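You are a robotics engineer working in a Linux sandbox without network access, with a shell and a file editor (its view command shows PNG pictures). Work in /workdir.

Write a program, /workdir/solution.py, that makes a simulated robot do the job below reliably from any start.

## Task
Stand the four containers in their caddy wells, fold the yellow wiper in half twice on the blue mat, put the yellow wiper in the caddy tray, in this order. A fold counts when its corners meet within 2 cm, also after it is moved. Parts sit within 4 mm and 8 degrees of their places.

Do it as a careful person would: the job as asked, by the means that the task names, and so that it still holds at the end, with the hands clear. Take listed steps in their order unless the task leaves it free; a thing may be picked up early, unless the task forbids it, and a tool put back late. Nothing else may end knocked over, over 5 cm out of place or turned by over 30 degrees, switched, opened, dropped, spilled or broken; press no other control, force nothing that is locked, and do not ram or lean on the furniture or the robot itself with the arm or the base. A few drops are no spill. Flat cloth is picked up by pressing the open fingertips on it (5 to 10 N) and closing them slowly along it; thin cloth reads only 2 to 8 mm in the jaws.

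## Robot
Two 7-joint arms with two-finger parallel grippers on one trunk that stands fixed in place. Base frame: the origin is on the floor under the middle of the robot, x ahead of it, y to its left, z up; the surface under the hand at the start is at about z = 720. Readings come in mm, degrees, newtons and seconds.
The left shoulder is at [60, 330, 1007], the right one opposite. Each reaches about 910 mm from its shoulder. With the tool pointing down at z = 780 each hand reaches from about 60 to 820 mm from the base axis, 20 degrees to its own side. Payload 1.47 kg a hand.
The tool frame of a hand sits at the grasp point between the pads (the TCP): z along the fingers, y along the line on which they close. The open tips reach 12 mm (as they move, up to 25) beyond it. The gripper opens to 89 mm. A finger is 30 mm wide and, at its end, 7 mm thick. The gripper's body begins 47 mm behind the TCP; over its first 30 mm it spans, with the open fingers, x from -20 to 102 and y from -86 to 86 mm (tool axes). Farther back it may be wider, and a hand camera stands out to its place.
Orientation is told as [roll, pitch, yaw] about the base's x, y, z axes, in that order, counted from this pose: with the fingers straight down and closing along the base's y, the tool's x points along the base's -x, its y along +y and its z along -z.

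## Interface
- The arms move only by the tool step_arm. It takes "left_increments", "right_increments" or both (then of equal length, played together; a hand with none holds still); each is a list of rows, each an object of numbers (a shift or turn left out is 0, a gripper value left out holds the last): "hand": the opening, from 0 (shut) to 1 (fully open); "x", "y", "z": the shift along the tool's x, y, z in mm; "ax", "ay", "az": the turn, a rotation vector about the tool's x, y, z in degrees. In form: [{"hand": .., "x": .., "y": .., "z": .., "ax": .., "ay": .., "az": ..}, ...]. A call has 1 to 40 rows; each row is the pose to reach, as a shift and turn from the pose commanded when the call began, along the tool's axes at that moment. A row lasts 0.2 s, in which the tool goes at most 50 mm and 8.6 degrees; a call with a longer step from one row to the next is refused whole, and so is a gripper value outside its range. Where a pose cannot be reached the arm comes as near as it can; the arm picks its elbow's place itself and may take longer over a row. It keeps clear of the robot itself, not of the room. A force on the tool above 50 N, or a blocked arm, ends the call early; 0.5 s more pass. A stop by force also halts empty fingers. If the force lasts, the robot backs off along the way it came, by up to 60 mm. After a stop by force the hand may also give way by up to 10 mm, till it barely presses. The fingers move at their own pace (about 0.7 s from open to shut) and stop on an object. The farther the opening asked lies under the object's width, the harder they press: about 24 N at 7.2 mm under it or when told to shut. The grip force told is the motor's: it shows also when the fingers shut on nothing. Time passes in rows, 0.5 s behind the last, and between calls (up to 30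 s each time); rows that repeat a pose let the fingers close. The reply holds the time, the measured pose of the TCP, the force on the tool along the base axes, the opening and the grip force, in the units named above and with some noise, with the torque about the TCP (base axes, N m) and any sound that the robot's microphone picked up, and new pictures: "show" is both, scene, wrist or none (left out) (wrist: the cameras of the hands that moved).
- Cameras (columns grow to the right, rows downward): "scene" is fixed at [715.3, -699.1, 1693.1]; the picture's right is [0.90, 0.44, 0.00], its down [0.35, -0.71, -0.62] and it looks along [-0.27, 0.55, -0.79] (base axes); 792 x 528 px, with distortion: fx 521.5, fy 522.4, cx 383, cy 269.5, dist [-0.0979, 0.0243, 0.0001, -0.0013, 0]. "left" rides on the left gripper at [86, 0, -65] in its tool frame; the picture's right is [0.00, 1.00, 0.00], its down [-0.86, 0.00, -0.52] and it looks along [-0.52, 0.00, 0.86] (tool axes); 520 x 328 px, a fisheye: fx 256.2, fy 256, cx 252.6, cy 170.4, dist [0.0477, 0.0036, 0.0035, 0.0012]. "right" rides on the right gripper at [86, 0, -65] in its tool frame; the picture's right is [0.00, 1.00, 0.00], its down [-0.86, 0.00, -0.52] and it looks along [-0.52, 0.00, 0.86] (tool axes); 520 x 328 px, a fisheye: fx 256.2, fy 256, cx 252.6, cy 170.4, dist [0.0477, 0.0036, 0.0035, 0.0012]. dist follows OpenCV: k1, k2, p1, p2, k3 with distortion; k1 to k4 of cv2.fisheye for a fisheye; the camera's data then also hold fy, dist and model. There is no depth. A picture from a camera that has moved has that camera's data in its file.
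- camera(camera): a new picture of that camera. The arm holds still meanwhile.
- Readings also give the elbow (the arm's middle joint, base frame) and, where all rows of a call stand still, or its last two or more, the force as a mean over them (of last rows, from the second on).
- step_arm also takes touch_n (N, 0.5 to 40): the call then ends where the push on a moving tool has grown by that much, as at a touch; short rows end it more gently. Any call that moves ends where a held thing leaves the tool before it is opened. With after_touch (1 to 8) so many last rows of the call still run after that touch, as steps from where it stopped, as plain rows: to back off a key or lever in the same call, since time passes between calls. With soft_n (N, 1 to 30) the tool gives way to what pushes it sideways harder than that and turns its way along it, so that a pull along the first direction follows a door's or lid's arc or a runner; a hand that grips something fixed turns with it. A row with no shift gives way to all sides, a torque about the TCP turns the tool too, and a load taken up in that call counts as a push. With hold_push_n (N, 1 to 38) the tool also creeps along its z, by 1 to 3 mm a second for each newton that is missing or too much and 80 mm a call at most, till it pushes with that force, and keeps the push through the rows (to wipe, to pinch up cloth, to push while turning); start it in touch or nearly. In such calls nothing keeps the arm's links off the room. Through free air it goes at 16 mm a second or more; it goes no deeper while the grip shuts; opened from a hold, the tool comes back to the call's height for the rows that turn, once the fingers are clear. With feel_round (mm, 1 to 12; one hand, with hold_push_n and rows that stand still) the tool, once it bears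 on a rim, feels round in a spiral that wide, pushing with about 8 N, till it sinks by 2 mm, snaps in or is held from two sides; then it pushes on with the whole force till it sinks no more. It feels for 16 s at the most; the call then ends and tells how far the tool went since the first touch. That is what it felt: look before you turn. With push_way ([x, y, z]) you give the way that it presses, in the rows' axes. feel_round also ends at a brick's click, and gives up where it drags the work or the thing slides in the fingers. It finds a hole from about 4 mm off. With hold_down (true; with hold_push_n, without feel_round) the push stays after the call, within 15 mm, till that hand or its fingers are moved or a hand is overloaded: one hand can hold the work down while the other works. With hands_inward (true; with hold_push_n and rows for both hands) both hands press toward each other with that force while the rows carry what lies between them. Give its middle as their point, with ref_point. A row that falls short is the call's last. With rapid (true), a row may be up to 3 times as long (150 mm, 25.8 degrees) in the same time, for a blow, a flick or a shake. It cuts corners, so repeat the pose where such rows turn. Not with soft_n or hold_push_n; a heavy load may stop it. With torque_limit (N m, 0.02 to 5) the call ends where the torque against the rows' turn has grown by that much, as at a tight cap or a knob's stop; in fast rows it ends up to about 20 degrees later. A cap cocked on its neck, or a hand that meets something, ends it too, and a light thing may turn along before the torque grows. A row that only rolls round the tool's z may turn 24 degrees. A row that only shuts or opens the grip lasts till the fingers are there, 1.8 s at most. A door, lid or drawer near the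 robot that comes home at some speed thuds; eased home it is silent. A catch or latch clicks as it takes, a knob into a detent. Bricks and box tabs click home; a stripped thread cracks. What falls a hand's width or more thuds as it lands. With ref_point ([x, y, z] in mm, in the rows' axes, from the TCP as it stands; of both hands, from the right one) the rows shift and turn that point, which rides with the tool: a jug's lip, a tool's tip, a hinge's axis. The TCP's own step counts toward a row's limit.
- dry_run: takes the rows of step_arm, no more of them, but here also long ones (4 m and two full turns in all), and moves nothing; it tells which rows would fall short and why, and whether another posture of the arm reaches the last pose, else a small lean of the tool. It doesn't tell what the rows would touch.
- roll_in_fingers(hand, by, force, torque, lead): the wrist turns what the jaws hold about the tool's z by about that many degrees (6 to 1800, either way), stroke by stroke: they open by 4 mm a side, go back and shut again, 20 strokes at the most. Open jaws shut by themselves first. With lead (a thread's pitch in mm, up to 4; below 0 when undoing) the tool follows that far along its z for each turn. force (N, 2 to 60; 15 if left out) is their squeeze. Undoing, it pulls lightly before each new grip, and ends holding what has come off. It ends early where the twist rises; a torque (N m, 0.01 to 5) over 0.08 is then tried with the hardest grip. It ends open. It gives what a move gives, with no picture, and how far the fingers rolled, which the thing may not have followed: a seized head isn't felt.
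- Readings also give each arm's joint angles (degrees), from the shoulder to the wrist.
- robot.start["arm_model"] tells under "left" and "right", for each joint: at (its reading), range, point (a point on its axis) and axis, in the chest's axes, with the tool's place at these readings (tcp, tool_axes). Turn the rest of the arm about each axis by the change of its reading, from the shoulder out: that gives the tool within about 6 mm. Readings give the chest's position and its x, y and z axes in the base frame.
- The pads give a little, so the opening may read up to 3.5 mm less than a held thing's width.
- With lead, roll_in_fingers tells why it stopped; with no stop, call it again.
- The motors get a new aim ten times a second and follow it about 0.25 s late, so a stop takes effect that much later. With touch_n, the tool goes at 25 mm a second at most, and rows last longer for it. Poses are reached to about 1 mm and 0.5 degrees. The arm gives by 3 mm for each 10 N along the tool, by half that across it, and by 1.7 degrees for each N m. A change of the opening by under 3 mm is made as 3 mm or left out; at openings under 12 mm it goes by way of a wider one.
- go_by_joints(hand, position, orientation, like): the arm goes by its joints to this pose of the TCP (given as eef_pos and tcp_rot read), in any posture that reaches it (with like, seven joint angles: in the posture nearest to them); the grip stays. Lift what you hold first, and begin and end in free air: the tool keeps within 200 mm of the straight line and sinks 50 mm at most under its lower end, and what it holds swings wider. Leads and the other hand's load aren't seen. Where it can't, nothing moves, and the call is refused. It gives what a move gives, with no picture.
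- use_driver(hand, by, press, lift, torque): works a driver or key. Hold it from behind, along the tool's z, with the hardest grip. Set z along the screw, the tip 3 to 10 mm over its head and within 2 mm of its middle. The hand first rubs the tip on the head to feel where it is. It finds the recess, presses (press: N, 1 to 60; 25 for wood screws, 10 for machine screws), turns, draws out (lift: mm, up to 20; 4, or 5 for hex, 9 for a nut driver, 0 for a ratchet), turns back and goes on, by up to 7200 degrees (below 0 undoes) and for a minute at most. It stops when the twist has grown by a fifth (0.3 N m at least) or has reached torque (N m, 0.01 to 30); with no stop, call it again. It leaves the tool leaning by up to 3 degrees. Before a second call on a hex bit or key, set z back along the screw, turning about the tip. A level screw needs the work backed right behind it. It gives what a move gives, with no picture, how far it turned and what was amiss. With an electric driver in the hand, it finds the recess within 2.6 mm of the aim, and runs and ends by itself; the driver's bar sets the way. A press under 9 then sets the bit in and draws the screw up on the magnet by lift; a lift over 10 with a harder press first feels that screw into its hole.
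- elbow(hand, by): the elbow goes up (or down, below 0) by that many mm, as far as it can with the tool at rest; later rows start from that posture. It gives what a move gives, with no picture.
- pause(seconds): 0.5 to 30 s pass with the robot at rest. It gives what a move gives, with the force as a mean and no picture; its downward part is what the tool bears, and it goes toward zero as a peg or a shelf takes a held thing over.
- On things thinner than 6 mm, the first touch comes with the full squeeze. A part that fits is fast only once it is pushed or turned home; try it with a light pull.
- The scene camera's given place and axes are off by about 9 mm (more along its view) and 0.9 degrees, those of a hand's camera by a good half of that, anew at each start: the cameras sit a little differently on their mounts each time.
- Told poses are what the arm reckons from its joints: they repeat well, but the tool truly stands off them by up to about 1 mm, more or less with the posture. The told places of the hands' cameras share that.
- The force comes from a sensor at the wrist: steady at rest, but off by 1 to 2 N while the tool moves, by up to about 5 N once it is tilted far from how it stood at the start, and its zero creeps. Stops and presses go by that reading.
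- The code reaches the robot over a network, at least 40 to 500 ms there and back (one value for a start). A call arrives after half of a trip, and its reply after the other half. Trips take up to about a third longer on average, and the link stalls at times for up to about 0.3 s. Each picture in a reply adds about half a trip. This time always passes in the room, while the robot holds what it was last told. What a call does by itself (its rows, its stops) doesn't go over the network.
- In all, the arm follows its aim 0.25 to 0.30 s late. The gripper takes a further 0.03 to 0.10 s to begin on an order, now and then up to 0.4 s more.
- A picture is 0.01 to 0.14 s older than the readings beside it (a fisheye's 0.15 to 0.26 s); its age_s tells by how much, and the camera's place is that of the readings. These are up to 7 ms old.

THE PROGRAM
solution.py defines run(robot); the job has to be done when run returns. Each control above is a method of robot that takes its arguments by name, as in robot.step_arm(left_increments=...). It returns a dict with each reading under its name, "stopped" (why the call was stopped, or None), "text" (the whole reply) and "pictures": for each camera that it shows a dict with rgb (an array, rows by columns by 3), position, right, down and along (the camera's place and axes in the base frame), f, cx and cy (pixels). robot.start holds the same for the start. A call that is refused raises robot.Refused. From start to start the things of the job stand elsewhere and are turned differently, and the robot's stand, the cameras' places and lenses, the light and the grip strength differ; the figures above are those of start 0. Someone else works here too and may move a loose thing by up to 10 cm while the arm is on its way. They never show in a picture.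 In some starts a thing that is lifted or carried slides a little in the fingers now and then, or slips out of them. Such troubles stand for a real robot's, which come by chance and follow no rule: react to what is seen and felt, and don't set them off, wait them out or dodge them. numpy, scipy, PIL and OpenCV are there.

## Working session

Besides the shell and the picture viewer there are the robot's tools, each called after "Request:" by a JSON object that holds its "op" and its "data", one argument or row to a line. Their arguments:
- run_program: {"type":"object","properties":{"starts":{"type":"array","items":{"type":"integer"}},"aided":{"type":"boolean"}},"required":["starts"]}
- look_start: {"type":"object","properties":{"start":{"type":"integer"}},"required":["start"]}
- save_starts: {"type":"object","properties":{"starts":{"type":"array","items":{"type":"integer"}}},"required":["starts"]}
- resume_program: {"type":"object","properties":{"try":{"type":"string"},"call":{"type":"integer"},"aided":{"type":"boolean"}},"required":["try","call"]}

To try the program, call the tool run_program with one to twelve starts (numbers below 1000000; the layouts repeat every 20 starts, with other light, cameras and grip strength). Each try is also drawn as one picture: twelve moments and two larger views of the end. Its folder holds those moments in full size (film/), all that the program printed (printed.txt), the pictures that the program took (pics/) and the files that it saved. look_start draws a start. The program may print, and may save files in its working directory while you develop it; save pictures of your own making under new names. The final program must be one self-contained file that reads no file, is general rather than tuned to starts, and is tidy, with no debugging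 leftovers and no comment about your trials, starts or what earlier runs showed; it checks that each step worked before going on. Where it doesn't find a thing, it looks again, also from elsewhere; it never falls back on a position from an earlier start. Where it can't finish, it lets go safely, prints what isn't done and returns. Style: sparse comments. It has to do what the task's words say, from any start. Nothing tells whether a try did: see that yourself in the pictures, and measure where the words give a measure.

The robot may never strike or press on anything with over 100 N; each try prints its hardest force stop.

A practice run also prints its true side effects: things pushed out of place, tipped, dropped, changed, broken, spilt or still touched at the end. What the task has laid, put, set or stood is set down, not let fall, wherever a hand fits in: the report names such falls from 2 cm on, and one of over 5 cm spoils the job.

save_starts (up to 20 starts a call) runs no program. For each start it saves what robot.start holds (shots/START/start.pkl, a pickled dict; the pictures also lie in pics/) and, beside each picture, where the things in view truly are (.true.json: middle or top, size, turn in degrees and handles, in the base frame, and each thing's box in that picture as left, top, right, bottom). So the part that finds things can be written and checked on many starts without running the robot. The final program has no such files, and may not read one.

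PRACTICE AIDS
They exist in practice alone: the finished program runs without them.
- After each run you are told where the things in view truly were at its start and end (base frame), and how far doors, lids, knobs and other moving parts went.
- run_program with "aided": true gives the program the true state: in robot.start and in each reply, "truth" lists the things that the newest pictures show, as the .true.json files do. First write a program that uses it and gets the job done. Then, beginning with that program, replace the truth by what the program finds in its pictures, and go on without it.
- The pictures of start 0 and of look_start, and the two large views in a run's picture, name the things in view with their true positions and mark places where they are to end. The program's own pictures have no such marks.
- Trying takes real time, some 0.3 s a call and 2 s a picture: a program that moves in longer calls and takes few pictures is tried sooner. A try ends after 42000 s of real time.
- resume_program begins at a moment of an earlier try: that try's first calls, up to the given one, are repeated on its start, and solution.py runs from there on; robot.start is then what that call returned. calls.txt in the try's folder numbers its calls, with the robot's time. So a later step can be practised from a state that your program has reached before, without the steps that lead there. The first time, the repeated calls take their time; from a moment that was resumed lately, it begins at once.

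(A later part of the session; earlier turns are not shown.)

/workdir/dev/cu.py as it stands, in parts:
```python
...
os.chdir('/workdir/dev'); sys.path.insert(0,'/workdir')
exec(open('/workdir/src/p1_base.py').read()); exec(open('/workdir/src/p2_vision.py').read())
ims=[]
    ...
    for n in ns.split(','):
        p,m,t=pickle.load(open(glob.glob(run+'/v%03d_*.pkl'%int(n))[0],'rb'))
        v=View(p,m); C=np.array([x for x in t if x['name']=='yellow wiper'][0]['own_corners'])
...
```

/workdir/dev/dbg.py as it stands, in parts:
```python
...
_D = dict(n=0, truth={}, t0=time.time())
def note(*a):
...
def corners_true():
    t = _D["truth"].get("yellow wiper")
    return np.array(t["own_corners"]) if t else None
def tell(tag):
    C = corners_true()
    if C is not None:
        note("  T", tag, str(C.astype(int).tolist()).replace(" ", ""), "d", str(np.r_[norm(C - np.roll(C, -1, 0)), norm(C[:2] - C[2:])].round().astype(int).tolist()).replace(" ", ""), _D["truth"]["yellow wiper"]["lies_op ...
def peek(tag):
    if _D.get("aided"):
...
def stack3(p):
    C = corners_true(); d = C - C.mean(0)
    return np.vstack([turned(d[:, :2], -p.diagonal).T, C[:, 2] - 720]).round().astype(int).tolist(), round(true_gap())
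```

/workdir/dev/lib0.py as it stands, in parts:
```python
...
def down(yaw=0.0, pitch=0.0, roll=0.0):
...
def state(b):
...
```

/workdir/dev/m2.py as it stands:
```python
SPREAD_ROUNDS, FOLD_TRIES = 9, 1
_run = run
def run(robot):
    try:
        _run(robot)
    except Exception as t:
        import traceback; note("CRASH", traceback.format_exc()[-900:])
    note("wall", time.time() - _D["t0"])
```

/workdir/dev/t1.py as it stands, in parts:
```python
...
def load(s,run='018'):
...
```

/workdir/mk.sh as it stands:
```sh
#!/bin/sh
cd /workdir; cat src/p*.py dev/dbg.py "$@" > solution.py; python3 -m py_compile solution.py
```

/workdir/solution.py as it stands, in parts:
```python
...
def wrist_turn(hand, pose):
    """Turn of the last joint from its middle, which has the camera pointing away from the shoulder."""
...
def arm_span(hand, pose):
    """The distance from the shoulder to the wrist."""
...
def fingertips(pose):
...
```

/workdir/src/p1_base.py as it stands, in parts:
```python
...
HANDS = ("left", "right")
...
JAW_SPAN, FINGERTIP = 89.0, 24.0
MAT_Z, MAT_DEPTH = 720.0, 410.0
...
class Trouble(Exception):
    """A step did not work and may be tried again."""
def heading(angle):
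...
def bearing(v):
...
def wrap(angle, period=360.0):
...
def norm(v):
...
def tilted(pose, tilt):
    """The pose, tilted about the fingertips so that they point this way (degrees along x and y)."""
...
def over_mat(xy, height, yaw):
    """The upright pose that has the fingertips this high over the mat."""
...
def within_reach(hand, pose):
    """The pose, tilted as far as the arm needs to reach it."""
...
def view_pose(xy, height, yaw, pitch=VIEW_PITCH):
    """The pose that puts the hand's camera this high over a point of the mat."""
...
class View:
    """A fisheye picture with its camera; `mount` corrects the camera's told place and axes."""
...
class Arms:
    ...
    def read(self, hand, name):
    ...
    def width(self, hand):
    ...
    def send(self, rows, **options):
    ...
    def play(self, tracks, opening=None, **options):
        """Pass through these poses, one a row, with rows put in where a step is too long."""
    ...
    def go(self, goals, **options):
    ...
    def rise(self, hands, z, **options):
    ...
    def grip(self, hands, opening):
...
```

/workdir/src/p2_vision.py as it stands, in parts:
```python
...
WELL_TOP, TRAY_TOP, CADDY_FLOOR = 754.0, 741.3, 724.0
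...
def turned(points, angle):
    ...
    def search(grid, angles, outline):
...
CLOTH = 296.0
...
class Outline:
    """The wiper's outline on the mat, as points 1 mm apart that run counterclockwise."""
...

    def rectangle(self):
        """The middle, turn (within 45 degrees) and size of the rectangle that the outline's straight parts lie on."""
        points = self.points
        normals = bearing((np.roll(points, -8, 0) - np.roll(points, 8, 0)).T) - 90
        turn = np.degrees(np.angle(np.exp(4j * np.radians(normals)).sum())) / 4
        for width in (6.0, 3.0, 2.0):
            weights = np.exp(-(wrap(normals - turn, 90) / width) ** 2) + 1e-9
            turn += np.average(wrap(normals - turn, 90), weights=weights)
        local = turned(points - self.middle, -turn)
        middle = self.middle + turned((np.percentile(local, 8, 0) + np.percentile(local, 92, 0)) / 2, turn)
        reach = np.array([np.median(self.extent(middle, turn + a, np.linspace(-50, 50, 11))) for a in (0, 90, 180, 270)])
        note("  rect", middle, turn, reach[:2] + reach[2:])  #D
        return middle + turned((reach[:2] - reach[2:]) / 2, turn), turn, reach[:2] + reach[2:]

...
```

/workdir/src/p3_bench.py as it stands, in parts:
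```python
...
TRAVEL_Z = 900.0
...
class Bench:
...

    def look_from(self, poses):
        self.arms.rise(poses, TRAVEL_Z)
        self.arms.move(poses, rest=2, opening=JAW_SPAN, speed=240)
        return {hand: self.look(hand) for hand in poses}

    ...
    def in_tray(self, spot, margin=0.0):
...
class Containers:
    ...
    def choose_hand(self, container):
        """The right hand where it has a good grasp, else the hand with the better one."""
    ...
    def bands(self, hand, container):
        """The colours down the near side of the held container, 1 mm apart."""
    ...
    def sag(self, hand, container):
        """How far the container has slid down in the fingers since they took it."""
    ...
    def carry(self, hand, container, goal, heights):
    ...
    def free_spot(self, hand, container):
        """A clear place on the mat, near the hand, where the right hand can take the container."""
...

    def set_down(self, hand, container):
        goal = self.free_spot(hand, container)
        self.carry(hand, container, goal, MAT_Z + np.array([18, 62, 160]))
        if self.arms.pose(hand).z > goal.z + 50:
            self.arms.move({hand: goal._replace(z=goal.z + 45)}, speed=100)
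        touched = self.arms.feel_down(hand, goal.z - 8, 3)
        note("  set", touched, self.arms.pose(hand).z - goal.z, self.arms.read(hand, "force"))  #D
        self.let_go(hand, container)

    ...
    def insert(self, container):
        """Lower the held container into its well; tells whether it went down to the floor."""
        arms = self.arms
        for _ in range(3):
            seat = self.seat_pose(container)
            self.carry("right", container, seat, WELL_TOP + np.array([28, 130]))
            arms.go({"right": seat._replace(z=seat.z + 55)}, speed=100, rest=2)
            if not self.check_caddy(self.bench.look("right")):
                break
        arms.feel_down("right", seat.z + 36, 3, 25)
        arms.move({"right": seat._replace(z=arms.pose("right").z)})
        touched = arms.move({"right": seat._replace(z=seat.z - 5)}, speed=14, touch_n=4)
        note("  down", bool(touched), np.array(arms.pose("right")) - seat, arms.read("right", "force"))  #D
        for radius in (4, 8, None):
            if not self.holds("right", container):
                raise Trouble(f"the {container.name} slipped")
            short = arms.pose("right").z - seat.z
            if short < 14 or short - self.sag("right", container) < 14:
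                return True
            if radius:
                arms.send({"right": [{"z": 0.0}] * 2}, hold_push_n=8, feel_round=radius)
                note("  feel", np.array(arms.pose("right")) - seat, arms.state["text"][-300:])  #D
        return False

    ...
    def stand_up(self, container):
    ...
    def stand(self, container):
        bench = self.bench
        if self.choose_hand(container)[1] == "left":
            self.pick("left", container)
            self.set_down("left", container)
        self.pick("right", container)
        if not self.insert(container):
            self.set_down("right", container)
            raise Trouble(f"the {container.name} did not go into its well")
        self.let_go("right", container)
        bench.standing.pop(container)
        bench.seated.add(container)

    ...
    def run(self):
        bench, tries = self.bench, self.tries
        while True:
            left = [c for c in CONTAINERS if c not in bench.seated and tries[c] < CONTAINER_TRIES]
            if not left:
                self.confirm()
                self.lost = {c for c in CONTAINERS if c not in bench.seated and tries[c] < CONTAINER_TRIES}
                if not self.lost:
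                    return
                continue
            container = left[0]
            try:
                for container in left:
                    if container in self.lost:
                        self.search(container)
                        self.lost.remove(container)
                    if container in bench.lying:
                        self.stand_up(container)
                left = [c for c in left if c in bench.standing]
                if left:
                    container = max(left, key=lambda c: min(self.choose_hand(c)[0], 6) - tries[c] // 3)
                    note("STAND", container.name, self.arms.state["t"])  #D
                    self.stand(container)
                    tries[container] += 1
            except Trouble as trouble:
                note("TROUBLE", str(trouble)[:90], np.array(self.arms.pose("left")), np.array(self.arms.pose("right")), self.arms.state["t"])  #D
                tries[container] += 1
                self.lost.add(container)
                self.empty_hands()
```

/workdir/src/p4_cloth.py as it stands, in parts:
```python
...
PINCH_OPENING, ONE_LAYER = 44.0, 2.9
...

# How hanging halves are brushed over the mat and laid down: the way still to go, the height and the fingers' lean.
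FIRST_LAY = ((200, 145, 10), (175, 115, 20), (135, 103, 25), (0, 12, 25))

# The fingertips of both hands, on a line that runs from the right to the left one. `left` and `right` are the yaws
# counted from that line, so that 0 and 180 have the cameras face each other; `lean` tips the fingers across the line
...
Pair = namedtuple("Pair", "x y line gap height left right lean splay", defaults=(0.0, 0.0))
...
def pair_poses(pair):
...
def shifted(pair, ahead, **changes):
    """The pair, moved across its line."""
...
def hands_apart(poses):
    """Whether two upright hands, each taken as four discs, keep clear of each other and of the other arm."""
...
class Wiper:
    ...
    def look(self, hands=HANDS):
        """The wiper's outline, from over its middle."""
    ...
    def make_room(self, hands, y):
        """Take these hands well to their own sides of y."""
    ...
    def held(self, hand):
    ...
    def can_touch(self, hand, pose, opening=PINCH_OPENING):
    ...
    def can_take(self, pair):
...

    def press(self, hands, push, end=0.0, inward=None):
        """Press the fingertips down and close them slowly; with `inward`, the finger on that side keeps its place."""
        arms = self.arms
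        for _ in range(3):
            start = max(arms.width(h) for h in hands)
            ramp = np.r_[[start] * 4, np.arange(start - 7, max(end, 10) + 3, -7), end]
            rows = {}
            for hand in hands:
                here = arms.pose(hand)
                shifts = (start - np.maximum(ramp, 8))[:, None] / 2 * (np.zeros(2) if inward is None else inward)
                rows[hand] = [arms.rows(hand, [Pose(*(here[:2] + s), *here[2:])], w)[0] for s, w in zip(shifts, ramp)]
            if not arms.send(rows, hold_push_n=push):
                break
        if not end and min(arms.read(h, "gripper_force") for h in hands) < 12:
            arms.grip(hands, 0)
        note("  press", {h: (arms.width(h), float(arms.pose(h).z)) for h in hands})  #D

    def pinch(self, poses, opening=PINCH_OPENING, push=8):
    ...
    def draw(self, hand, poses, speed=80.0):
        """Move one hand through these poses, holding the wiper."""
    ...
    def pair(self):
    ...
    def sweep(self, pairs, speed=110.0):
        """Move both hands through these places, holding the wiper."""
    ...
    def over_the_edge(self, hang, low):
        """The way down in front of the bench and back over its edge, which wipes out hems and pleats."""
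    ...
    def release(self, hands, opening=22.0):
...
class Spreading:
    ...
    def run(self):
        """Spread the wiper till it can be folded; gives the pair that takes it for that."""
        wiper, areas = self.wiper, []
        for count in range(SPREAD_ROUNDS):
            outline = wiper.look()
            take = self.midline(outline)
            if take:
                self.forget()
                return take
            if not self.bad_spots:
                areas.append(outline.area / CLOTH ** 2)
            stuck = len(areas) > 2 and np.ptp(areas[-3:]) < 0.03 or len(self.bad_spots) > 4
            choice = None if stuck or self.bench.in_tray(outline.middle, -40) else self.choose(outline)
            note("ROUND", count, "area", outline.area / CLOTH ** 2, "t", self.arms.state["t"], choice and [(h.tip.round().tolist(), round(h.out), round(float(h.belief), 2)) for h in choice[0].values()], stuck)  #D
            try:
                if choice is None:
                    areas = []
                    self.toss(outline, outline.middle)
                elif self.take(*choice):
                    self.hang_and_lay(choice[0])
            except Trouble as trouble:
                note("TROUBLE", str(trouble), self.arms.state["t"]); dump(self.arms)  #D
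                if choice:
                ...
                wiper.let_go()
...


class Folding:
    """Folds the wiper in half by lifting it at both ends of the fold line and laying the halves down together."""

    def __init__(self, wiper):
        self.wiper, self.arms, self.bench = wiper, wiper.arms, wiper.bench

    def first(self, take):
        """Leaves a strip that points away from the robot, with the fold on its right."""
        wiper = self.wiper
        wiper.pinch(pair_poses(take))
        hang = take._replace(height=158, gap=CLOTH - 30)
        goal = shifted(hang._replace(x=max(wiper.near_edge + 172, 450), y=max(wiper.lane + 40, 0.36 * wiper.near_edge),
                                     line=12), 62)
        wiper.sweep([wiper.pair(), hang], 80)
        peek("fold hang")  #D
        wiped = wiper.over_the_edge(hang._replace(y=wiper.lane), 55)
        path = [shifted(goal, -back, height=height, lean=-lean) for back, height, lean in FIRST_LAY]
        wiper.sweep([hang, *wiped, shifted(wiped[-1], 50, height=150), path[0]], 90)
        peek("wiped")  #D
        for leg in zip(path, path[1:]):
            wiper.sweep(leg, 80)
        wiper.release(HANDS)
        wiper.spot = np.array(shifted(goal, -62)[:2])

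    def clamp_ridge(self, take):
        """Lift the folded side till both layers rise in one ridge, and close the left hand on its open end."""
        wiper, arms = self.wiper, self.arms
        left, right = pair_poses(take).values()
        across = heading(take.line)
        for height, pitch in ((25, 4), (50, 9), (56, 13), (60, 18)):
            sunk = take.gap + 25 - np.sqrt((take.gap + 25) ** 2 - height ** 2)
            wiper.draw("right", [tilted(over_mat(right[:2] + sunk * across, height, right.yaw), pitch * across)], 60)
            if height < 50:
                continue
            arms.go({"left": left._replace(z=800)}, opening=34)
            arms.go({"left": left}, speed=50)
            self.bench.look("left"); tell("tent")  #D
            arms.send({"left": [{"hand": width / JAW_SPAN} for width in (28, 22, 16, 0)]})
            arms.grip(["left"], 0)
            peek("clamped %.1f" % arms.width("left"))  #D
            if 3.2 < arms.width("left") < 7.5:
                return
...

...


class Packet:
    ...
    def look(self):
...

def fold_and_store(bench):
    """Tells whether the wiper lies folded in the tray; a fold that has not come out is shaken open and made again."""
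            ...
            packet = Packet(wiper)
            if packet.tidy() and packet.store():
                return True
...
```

```bash
cd /workdir && for r in 054 055 056 057 058 063; do echo == $r; cut -c1-150 runs/${r}_*/log.txt | tail -9; done; python3 dev/vm.py 054:2,3 055:2,3 056:2,3 057:2,3,4,5
```

```text
== 054
case (135, [(('left', 'right'), 44, 8, 9)])
  T pinch 2.9 4.9 [[330,130,721],[335,132,724],[587,202,722],[586,197,721]] d [6,262,5,265,267,259] 0.46
  T fold hang [[433,91,721],[443,162,741],[455,163,737],[520,108,721]] d [74,13,87,89,77,96] 0.11
  T fold [[523,84,721],[574,169,737],[597,169,734],[593,104,721]] d [100,23,66,73,113,70] 0.13
  T fold [[514,76,722],[537,169,721],[616,169,721],[594,104,721]] d [96,79,69,85,138,86] 0.18
  T fold [[504,79,721],[535,177,721],[571,176,721],[600,100,721]] d [103,36,81,98,118,101] 0.20
== 055
case (135, [(['right'], 44, 8, 9), (['left'], 44, 8, 9)])
  T pinch 43.5 3.2 [[321,110,721],[325,113,724],[609,188,722],[604,185,721]] d [6,294,6,293,298,288] 0.48
  T pinch 4.3 3.2 [[335,134,721],[345,138,723],[589,198,722],[587,194,721]] d [11,251,5,259,262,248] 0.44
  T fold hang [[445,161,737],[442,170,756],[470,159,738],[467,161,737]] d [21,35,4,22,25,33] 0.10
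  T fold [[584,170,733],[572,178,753],[602,160,735],[600,162,734]] d [25,39,3,18,21,37] 0.10
  T fold [[579,169,721],[542,178,721],[600,167,721],[590,160,721]] d [38,59,12,14,21,51] 0.15
  T fold [[550,174,721],[525,184,721],[560,172,722],[555,170,721]] d [27,37,5,6,10,33] 0.15
== 056
case (135, [(['right'], 62, 8, 9), (['left'], 62, 5, 9)])
  T pinch 61.5 3.5 [[326,101,721],[330,104,724],[599,183,722],[595,179,721]] d [6,280,6,280,285,275] 0.44
  T pinch 4.1 3.5 [[339,127,721],[352,135,724],[572,198,722],[571,192,721]] d [16,229,6,241,244,226] 0.41
  T fold hang [[460,133,728],[443,156,759],[460,166,757],[460,162,755]] d [42,20,4,40,44,18] 0.07
  T fold [[584,137,724],[573,164,753],[596,169,752],[594,164,750]] d [41,24,6,39,44,21] 0.07
  T fold [[586,143,721],[556,164,721],[590,167,721],[591,163,721]] d [37,34,4,21,24,35] 0.12
  T fold [[555,147,721],[506,171,721],[537,174,721],[532,169,721]] d [55,31,7,32,32,26] 0.14
== 057
case (135, [(('left', 'right'), 32, 8, 5), (('left', 'right'), 32, 5, 5)])
  T pinch 2.3 2.3 [[322,123,721],[331,129,723],[588,202,721],[594,194,721]] d [11,267,10,281,277,271] 0.47
  T pinch 2.9 2.3 [[323,122,721],[333,129,723],[587,201,721],[598,192,721]] d [12,264,14,284,276,272] 0.47
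  T fold hang [[435,129,721],[452,157,739],[464,162,739],[543,77,721]] d [37,13,117,120,47,122] 0.12
  T fold [[555,140,721],[577,166,734],[586,167,733],[606,26,721]] d [36,9,143,125,43,144] 0.11
  T fold [[555,142,721],[566,164,721],[590,171,721],[606,26,721]] d [25,25,146,127,45,144] 0.19
  T fold [[554,142,721],[551,167,721],[568,179,721],[606,32,721]] d [25,21,152,122,40,146] 0.20
== 058
  T v1 once [[312,127,721],[315,130,724],[601,208,722],[598,202,721]] d [5,296,7,296,300,292] 0.52
  strip [475.5  98.1] 15.26 [298.5 147. ]
  pinch 84.00 {'left': (8.1, 14.4, 747.7), 'right': (4.3, 6.5, 747.0)}
  T fold hang [[457,167,754],[455,173,766],[466,169,754],[467,161,754]] d [14,17,8,12,9,21] 0.06
  SHORT right hand : row 14 (row 14: joint 7 at its end (1 is at the shoulder); short by 18.0 mm and 5.0 degrees) [[438, 286, 882, 206, 0, 0], [339, 2
TROUBLE Trouble('the hands fell short')
  DUMP  None ['right hand out of reach, approached as far as the arm can: row 14 (row 14: joint 7 at its end (1 is at the shoulder); short by 18.0 mm 
     left [438.1 286.1 882.1 206.3   0.2   0. ] [ 65.3 -18.7 -57.6 142.2 -21.   49.9  49.3] [  71.9  410.1 1294. ] 5.20
     right [339.2 215.6 882.8  31.8  -0.3   0. ] [-70.9 -87.6  74.   81.8  89.9 105.9 175.1] [  12.   -36.9 1034. ] 4.30
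== 063
  T fold hang [[546,142,754],[533,148,751],[527,166,751],[536,174,774]] d [15,19,26,39,31,35] 0.08
  T fold [[405,324,736],[392,329,733],[387,346,732],[396,355,755]] d [14,18,26,37,29,34] 0.08
  T fold [[405,321,721],[386,335,721],[394,344,722],[392,356,722]] d [24,12,12,37,26,22] 0.14
  T fold [[425,284,722],[408,296,722],[416,300,724],[419,302,726]] d [21,9,4,19,18,13] 0.16
  SHORT right hand : row 2 (row 2: joint 3, 7 at its end (1 is at the shoulder); short by 16.0 mm and 1.0 degrees) [[447, 200, 810, 205, 0, -21], [332
TROUBLE Trouble('the hands fell short')
  DUMP  None ['right hand out of reach, approached as far as the arm can: row 2 (row 2: joint 3, 7 at its end (1 is at the shoulder); short by 16.0 mm
     left [447.1 199.7 810.  205.1   0.  -21. ] [-31.6  28.   60.5 123.7 -39.6  67.4  78.6] [ 220.9  375.  1253.9] 4.90
     right [331.5 161.  816.2 385.   -0.1  20. ] [-118.3  -23.6  175.1  115.8   34.4   34.5 -175.2] [ 142.  -187.  1255.1] 4.30
```

View /workdir/dev/m.png

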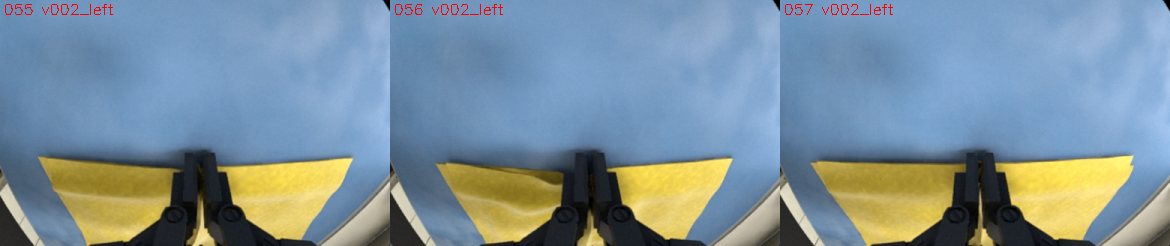

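```bash
cd /workdir && cp -r src dev/src_112 && python3 - <<'E'
import re
p='src/p4_cloth.py'; s=open(p).read()
s=s.replace('''# How hanging halves are brushed over the mat and laid down: the way still to go, the height and the fingers' lean.
FIRST_LAY = ((200, 145, 10), (175, 115, 20), (135, 103, 25), (0, 12, 25))

''','')
a=s.index('class Folding:'); b=s.index('def fold_and_store')
new='''class Folding:
    """Folds the wiper in half by lifting it at both ends of the fold line and laying the halves down together."""

    def __init__(self, wiper):
        self.wiper, self.arms = wiper, wiper.arms

    def first(self, take):
        """Leaves a strip that points away from the robot, with the fold on its right."""
        wiper = self.wiper
        wiper.pinch(pair_poses(take))
        hang = take._replace(height=158, gap=CLOTH - 30)
        wiper.sweep([wiper.pair(), hang], 80)
        peek("fold hang")  #D
        radius, pivot = 228, max(wiper.lane - 80, 1.6 * (wiper.near_edge - 364))
        high, low, _ = wiper.over_the_edge(hang._replace(y=pivot + radius), 55)
        arc = [Pair(*((low.x, pivot) + radius * heading(line)), line, *low[3:]) for line in np.linspace(90, 12, 14)]
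        end = shifted(arc[-1], 50, height=12, lean=-25)
        wiper.sweep([hang, high, low], 120)
        wiper.sweep([*arc, end], 90)
        wiper.release(HANDS)
        wiper.spot = np.array(shifted(end, -62)[:2])

    def pinch_both_layers(self, hand, pose, thickness):
        for opening in (52, 68, 84):
            self.arms.go({hand: pose._replace(z=800)}, opening=opening)
            self.arms.go({hand: pose}, speed=90)
            self.wiper.press([hand], 7)
            self.wiper.bench.look("left"); tell("pinched " + hand)  #D
            if self.arms.width(hand) > thickness:
                return
            self.arms.grip([hand], 22)
        raise Trouble("the fingers did not get both layers")

    def second(self):
        """Leaves a packet with the new fold on its far side."""
        wiper, arms = self.wiper, self.arms
        middle, turn, size = wiper.look().rectangle()
        take = Pair(*(middle - 1.5 * heading(turn + 90)), turn + 90, size[1] - 37, 8, 180, 0)
        if np.any(np.abs(size - [CLOTH + 1, CLOTH / 2]) > 10) or not wiper.can_take(take):
            raise Trouble("the first fold is uneven")
        left, right = pair_poses(take).values()
        arms.go({"left": over_mat(left[:2] + 135 * heading(take.line), 156, left.yaw),
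                 "right": within_reach("right", right._replace(z=TRAVEL_Z))}, speed=240)
        self.pinch_both_layers("right", right, ONE_LAYER)
        self.pinch_both_layers("left", left, ONE_LAYER + 0.6)
        take = take._replace(splay=4.5)
        arms.go(pair_poses(take._replace(height=55)), speed=60)
        hang = take._replace(height=158)
        wiper.sweep([take._replace(height=55), hang], 80)
        peek("fold hang")  #D
        wiped = wiper.over_the_edge(hang._replace(y=wiper.lane - 20), 55)
        end = wiped[-1]._replace(x=max(wiper.near_edge + 205, 470), height=14, lean=-30)
        wiper.sweep([hang, *wiped, end], 80)
        wiper.release(HANDS)
        wiper.spot = np.array(shifted(end, -62)[:2])


class Packet:
    """The twice folded wiper. Its diagonal runs from the closed corner to the tip, where the four loose ones lie."""

    def __init__(self, wiper):
        self.wiper, self.arms, self.bench = wiper, wiper.arms, wiper.bench
        self.diagonal = 135.0
        self.outline = self.tip = None

    def is_square(self):
        self.outline = self.wiper.look()
        _, turn, size = self.outline.rectangle()
        self.diagonal += wrap(turn + 45 - self.diagonal, 90)
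        self.tip = self.outline.tips(self.diagonal).mean(0)
        note("  PACKET size", size, "diagonal", self.diagonal, "true", stack3(self))  #D
        return np.all(np.abs(size - CLOTH / 2) < 22)

    def at_tip(self, depth, height):
        return over_mat(self.tip - depth * heading(self.diagonal), height, self.diagonal)

    def measure(self, hand):
        """How far the corners are fanned out, seen from above, and how far one stands up, seen from low down."""
        bench, out, ground = self.bench, heading(self.diagonal), self.bench.ground(self.tip) + 1
        self.wiper.make_room([h for h in HANDS if h != hand], self.tip[1])
        above, low = (bench.look_from({hand: within_reach(hand, pose)}, rise=False)[hand]
                      for pose in (view_pose(self.tip, 175, self.diagonal), self.at_tip(75, 42)))
        tips, cast = (Outline(view, self.tip, self.wiper.near_edge - 60, ground).tips(self.diagonal) for view in (above, low))
        self.tip = tips.mean(0)
        seen = (cast @ out).max()
        curl = (seen - (tips @ out).max()) * (low.origin[2] - ground) / (seen - low.origin[:2] @ out)
        note("  MEASURE v%d fan" % _D["n"], norm(tips[0] - tips[1]), "curl", curl, "true", stack3(self))  #D
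        return norm(tips[0] - tips[1]), curl

    def gather(self, fan):
        """Push the corners together from both sides, and lift them a little so that the layers follow."""
        opening = min(fan + 50, JAW_SPAN)
        pose = self.at_tip(9, 1 - 7 * (opening > 80))
        if not self.wiper.can_touch("left", pose, opening):
            raise Trouble("the wiper's corners cannot be reached")
        self.wiper.pinch({"left": pose}, opening, 4)
        self.wiper.draw("left", [self.at_tip(3, 45), self.at_tip(-3, 3)], 60)
        self.arms.grip(["left"], 50)
        self.arms.rise(["left"], 800)

    def smooth(self):
        """Stroke corners that stand up down toward the tip."""
        for depth, height, speed in ((36, 50, 200), (36, 11, 90), (8, 8, 40)):
            self.arms.go({"left": self.at_tip(depth, height)._replace(yaw=self.diagonal + 90)}, speed=speed, opening=0)
        self.arms.send({"left": [{"z": 0.0}] * 8}, hold_push_n=1.8)
        self.arms.rise(["left"], 800)

    def tidy(self):
        """Bring the four corners together; tells whether they meet."""
        fan, curl = self.measure("left")
        for limit in (12, 13, 14, 15):
            if np.hypot(fan, curl) < limit or fan > 65:
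                break
            if fan > max(curl, 9):
                self.gather(fan)
                self.measure("left")  #D
            self.smooth()
            fan, curl = self.measure("left")
        return np.hypot(fan, curl) < 17

    def store(self):
        """Draw the wiper by its closed corner low over the rim into the tray; tells whether it lies there folded."""
        wiper, bench = self.wiper, self.bench
        spot = self.outline.tips(self.diagonal + 180).mean(0) + 13 * heading(self.diagonal)
        wiper.make_room(["left"], spot[1])
        wiper.pinch({"right": over_mat(spot, 6, self.diagonal)}, 70, 4)
        wiper.draw("right", [over_mat(spot, 30, self.diagonal)], 50)
        for goal in bench.caddy[:2] + turned([(-45, 190), (-40, -20), (-10, -58), (36, -72)], bench.caddy[2]):
            way, track = bearing(spot - goal), []
            spots = np.linspace(spot, goal, int(norm(goal - spot) / 14) + 2)
            for spot in spots[1:]:
                self.diagonal += np.degrees(norm(spots[1] - spots[0]) / 125) * np.sin(np.radians(way - self.diagonal))
                track.append(tilted(over_mat(spot, 36, self.diagonal), (12, 0)))
            wiper.spot = spot + 85 * heading(self.diagonal)
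            if self.arms.play({"right": track}) or not wiper.held("right"):
                raise Trouble("the wiper slipped out")
        wiper.draw("right", [track[-1]._replace(z=track[-1].z - 24)], 40)
        wiper.release(["right"], 40)
        return self.is_square() and bench.in_tray(self.outline.points, -4).all() and np.hypot(*self.measure("right")) < 19


'''
s=s[:a]+new+s[b:]
s=s.replace("if packet.tidy() and packet.store():","if packet.is_square() and packet.tidy() and packet.is_square() and packet.store():")
# press: no inward any more
s=s.replace('''    def press(self, hands, push, end=0.0, inward=None):
        """Press the fingertips down and close them slowly; with `inward`, the finger on that side keeps its place."""
''','''    def press(self, hands, push):
        """Press the fingertips down and close them slowly."""
''')
a=s.index("            ramp = np.r_[[start] * 4"); b=s.index('        note("  press"')
s=s[:a]+'''            ramp = np.r_[[start] * 4, np.arange(start - 7, 13, -7), 0]
            if not arms.send({h: [{"hand": min(float(w) / JAW_SPAN, 1.0)} for w in ramp] for h in hands}, hold_push_n=push):
                break
        if min(arms.read(h, "gripper_force") for h in hands) < 12:
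            arms.grip(hands, 0)
'''+s[b:]
open(p,'w').write(s)

p='src/p2_vision.py'; s=open(p).read()
s=s.replace('''    def rectangle(self):''','''    def tips(self, direction):
        """The outermost tips on either side, of corners that point this way."""
        return self.points[(self.points @ heading(direction + np.array([-30, 30]))).argmax(0)]

    def rectangle(self):''')
open(p,'w').write(s)

p='src/p3_bench.py'; s=open(p).read()
s=s.replace('''    def look_from(self, poses):
        self.arms.rise(poses, TRAVEL_Z)
''','''    def look_from(self, poses, rise=True):
        if rise:
            self.arms.rise(poses, TRAVEL_Z)
''')
s=s.replace('''    def set_down(self, hand, container):
        goal = self.free_spot(hand, container)
        self.carry(hand, container, goal, MAT_Z + np.array([18, 62, 160]))
''','''    def set_down(self, hand, container, spare=0.0):
        goal = self.free_spot(hand, container)
        self.carry(hand, container, goal, MAT_Z + spare + np.array([18, 62, 160]))
''')
s=s.replace('''            self.carry("right", container, seat, WELL_TOP + np.array([28, 130]))
''','''            self.carry("right", container, seat, WELL_TOP + np.array([32, 140]))
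            if self.sag("right", container) > 4:
                return False
''')
s=s.replace('''            self.set_down("right", container)
            raise''','''            self.gripped = self.bands("right", container)
            self.set_down("right", container, 30)
            raise''')
a=s.index("                for container in left:\n                    if container in self.lost:"); b=s.index("            except Trouble as trouble:\n                note(\"TROUBLE\", str(trouble)[:90]")
s=s[:a]+'''                for container in [c for c in left if c in self.lost]:
                    self.search(container)
                    self.lost.remove(container)
                container = max(left, key=lambda c: (min(self.choose_hand(c)[0], 6) if c in bench.standing else 5.5)
                                - tries[c] // 2)
                note("STAND", container.name, self.arms.state["t"])  #D
                if container in bench.lying:
                    self.stand_up(container)
                if container in bench.standing:
                    self.stand(container)
                tries[container] += 1
'''+s[b:]
open(p,'w').write(s)

p='dev/dbg.py'; s=open(p).read()
s=s.replace("    C = corners_true(); d = C - C.mean(0)\n","    C = corners_true()\n    if C is None: return None\n    d = C - C.mean(0)\n")
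open(p,'w').write(s)
E
cat > dev/tf.py <<'E'
import sys,glob,pickle,cv2,numpy as np,os,re
exec(open('/workdir/src/p1_base.py').read()); exec(open('/workdir/src/p2_vision.py').read())
np.set_printoptions(precision=0,suppress=True,linewidth=200)
for run in sorted(glob.glob('/workdir/runs/112_*')):
    L=open(run+'/log.txt').read()
    for heads,n in re.findall(r'heads (\S+) true.*\n  closeups (\d+)',L):
        n=int(n); dg=float(heads)+135; out=heading(dg)
        V=[]
        for k in (1,0):
            p,m,t=pickle.load(open(glob.glob(run+'/v%03d_*.pkl'%(n+k))[0],'rb')); V.append(View(p,m))
        C=np.array([x for x in t if x['name']=='yellow wiper'][0]['own_corners'])
        O=[Outline(v,C[:,:2].mean(0),0,721) for v in V]
        f=[norm(np.subtract(*O[0].points[(O[0].points@heading(dg+np.array([-a,a]))).argmax(0)])) for a in (20,25,30,35)]
        seen=(O[1].tips(dg)@out).max(); low=V[1]
        curl=(seen-(O[0].tips(dg)@out).max())*(low.origin[2]-721)/(seen-low.origin[:2]@out)
        print(run[-7:],n,np.array(f),'true2D %.0f'%norm(C[:,None,:2]-C[:,:2]).max(),'curl %.0f true %.0f'%(curl,C[:,2].max()-721),'gap %.0f est %.0f'%(norm(C[:,None]-C).max(),np.hypot(f[2],curl)))
E
python3 dev/tf.py
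```

```text
_start1 38 [24. 24. 24. 25.] true2D 23 curl 6 true 10 gap 24 est 25
_start1 42 [12. 13. 13. 13.] true2D 12 curl 12 true 15 gap 14 est 18
_start7 58 [34. 34. 35. 37.] true2D 33 curl 3 true 7 gap 33 est 35
_start7 62 [19. 25. 26. 29.] true2D 25 curl 6 true 13 gap 28 est 27
_start7 66 [42. 42. 42. 44.] true2D 48 curl -3 true 13 gap 50 est 42
_start7 70 [ 1. 31. 32. 32.] true2D 34 curl 0 true 15 gap 37 est 32
_start7 74 [ 1. 36. 37. 37.] true2D 43 curl -4 true 12 gap 45 est 37
_start7 78 [ 1. 62. 62. 62.] true2D 61 curl 7 true 10 gap 61 est 62
_start7 82 [ 2. 58. 59. 60.] true2D 59 curl 8 true 11 gap 59 est 59
_start9 51 [ 2. 11. 12. 12.] true2D 11 curl 10 true 18 gap 20 est 16
_start9 55 [2. 3. 4. 5.] true2D 20 curl 11 true 32 gap 37 est 11
_start9 59 [ 3.  5. 15. 15.] true2D 33 curl -1 true 19 gap 36 est 15
_start9 63 [ 6.  6.  7. 42.] true2D 27 curl 6 true 22 gap 32 est 9
_start9 67 [ 6. 30. 31. 32.] true2D 27 curl 6 true 15 gap 30 est 31
_start9 71 [32. 32. 33. 33.] true2D 54 curl -3 true 16 gap 57 est 33
_start9 75 [23. 23. 23. 23.] true2D 44 curl -1 true 24 gap 50 est 23
```

```bash
cd /workdir && python3 - <<'E'
p='src/p4_cloth.py'; s=open(p).read()
a=s.index("        wiped = wiper.over_the_edge(hang._replace(y=wiper.lane - 20), 55)"); b=s.index("class Packet:")
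s=s[:a]+'''        high, low, _ = wiper.over_the_edge(hang._replace(y=wiper.lane + 120), 55)
        wiper.sweep([hang, high, low, shifted(low, 70), shifted(low, 130, height=14, lean=-30)], 80)
        self.uncurl()

    def uncurl(self):
        """Bend the overhanging corners down with the left hand while the right one draws them onto the mat."""
        wiper, arms = self.wiper, self.arms
        y, yaw = fingertips(arms.pose("left"))[1] + 10, arms.pose("left").yaw
        peek("overhang")  #D
        arms.grip(["left"], 22)
        arms.rise(["left"], 800, speed=100)
        for ahead, height, speed in ((8, 55, 120), (8, 12, 90), (-20, 12, 50), (-20, -20, 40)):
            arms.go({"left": over_mat((wiper.near_edge + ahead, y), height, yaw)}, speed=speed, opening=0)
        wiper.bench.look("left"); tell("bent %s" % arms.read("left", "force"))  #D
        left, right = (arms.pose(h) for h in HANDS)
        arms.go({"left": left._replace(y=left.y - 90), "right": right._replace(x=right.x + 90, y=right.y - 90)}, speed=50)
        wiper.spot = fingertips(arms.pose("right"))[:2] + (-55, 55)
        wiper.release(HANDS)


'''+s[b:]
s=s.replace('''        note("  MEASURE v%d fan"''','''        bench.look_from({hand: within_reach(hand, view_pose(self.tip + 90 * out, 170, self.diagonal, 35))}, rise=False)  #D
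        note("  MEASURE v%d fan"''')
open(p,'w').write(s)
E
sed -i 's/SPREAD_ROUNDS, FOLD_TRIES = 9, 1/SPREAD_ROUNDS, FOLD_TRIES = 10, 1/' dev/m2.py; ./mk.sh dev/m2.py; python3 -m pyflakes solution.py 2>/dev/null; python3 - <<'E'
import os; os.chdir('/tmp')
exec(open('/workdir/solution.py').read())
np.set_printoptions(precision=0,suppress=True,linewidth=200)
for near,lane in ((225,0),(225,100),(275,0),(425,0)):
    print('near',near,lane)
    pivot=max(lane-80,1.6*(near-364)); low=Pair(near-45,pivot+228,90,266,55,180,180,-22)
    arc=[Pair(*((low.x, pivot) + 228 * heading(line)), line, *low[3:]) for line in np.linspace(90, 12, 4)]
    for p in [low._replace(height=158)]+arc+[shifted(arc[-1],50,height=12,lean=-25)]:
        P=pair_poses(p); print([(np.array(within_reach(h,P[h])),round(arm_span(h,P[h])),round(wrist_turn(h,P[h]))) for h in HANDS],hands_apart(P))
E
```

```text
near 225 0
[(array([189., 281., 900., 270.,   0., -22.]), 216, 111), (array([189.,  15., 900., 270.,   0., -22.]), 362, 21)] True
[(array([192., 280., 795., 270.,   4., -31.]), 163, 111), (array([189.,  15., 797., 270.,   0., -22.]), 337, 21)] True
[(array([346., 241., 797., 244.,  -0., -22.]), 325, 81), (array([230.,   1., 797., 244.,  -0., -22.]), 311, 1)] True
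[(array([470., 135., 797., 218.,   0., -22.]), 469, 63), (array([260., -29., 797., 218.,   0., -22.]), 269, -18)] True
[(array([535., -14., 797., 192.,   0., -22.]), 587, 48), (array([275., -69., 797., 192.,   0., -22.]), 215, -39)] True
[(array([545., -64., 754., 192.,   1., -24.]), 638, 51), (array([ 286., -118.,  754.,  192.,   -3.,  -23.]), 197, -31)] True
near 225 100
[(array([189., 381., 900., 270.,   0., -22.]), 217, 68), (array([189., 115., 900., 270.,   0., -22.]), 443, 16)] True
[(array([192., 382., 795., 270.,  -4., -31.]), 163, 68), (array([189., 115., 797., 270.,   0., -22.]), 423, 16)] True
[(array([346., 341., 797., 244.,  -0., -22.]), 303, 62), (array([230., 101., 797., 244.,  -0., -22.]), 390, -5)] True
[(array([470., 235., 797., 218.,   0., -22.]), 426, 51), (array([260.,  71., 797., 218.,   0., -22.]), 342, -25)] True
[(array([535.,  86., 797., 192.,   0., -22.]), 525, 39), (array([275.,  31., 797., 192.,   0., -22.]), 284, -47)] True
[(array([546.,  36., 754., 192.,   0., -25.]), 572, 43), (array([285., -19., 754., 192.,   0., -25.]), 253, -42)] True
near 275 0
[(array([239., 281., 900., 270.,   0., -22.]), 254, 105), (array([239.,  15., 900., 270.,   0., -22.]), 390, 27)] True
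[(array([239., 281., 797., 270.,   0., -22.]), 211, 105), (array([239.,  15., 797., 270.,   0., -22.]), 367, 27)] True
[(array([396., 241., 797., 244.,  -0., -22.]), 372, 79), (array([280.,   1., 797., 244.,  -0., -22.]), 346, 8)] True
[(array([520., 135., 797., 218.,   0., -22.]), 513, 61), (array([310., -29., 797., 218.,   0., -22.]), 308, -12)] True
[(array([585., -14., 797., 192.,   0., -22.]), 625, 45), (array([325., -69., 797., 192.,   0., -22.]), 256, -33)] True
[(array([593., -62., 755., 192.,   6., -18.]), 675, 48), (array([ 335., -119.,  754.,  192.,    0.,  -25.]), 243, -25)] True
near 425 0
[(array([389., 459., 900., 270.,   0., -22.]), 399, 69), (array([389., 193., 900., 270.,   0., -22.]), 613, 32)] True
[(array([389., 459., 797., 270.,   0., -22.]), 373, 69), (array([389., 193., 797., 270.,   0., -22.]), 599, 32)] True
[(array([546., 418., 797., 244.,  -0., -22.]), 501, 54), (array([430., 179., 797., 244.,  -0., -22.]), 577, 10)] True
[(array([670., 313., 797., 218.,   0., -22.]), 601, 40), (array([460., 149., 797., 218.,   0., -22.]), 536, -12)] True
[(array([732., 165., 798., 192.,   7., -18.]), 667, 26), (array([475., 109., 797., 192.,   0., -22.]), 482, -35)] False
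[(array([740., 116., 754., 193.,  14., -17.]), 702, 29), (array([485.,  59., 754., 192.,   0., -25.]), 458, -30)] False
```

```bash
cd /workdir; ls; wc -l src/*.py solution.py; cat mk.sh; cat dev/m2.py
```

```text
__pycache__
dev
mk.sh
pics
runs
shots
solution.py
src
start0
   271 src/p1_base.py
   375 src/p2_vision.py
   524 src/p3_bench.py
   598 src/p4_cloth.py
  1870 solution.py
  3638 total
#!/bin/sh
cd /workdir; cat src/p*.py dev/dbg.py "$@" > solution.py; python3 -m py_compile solution.py
SPREAD_ROUNDS, FOLD_TRIES = 10, 1
_run = run
def run(robot):
    try:
        _run(robot)
    except Exception as t:
        import traceback; note("CRASH", traceback.format_exc()[-900:])
    note("wall", time.time() - _D["t0"])
```

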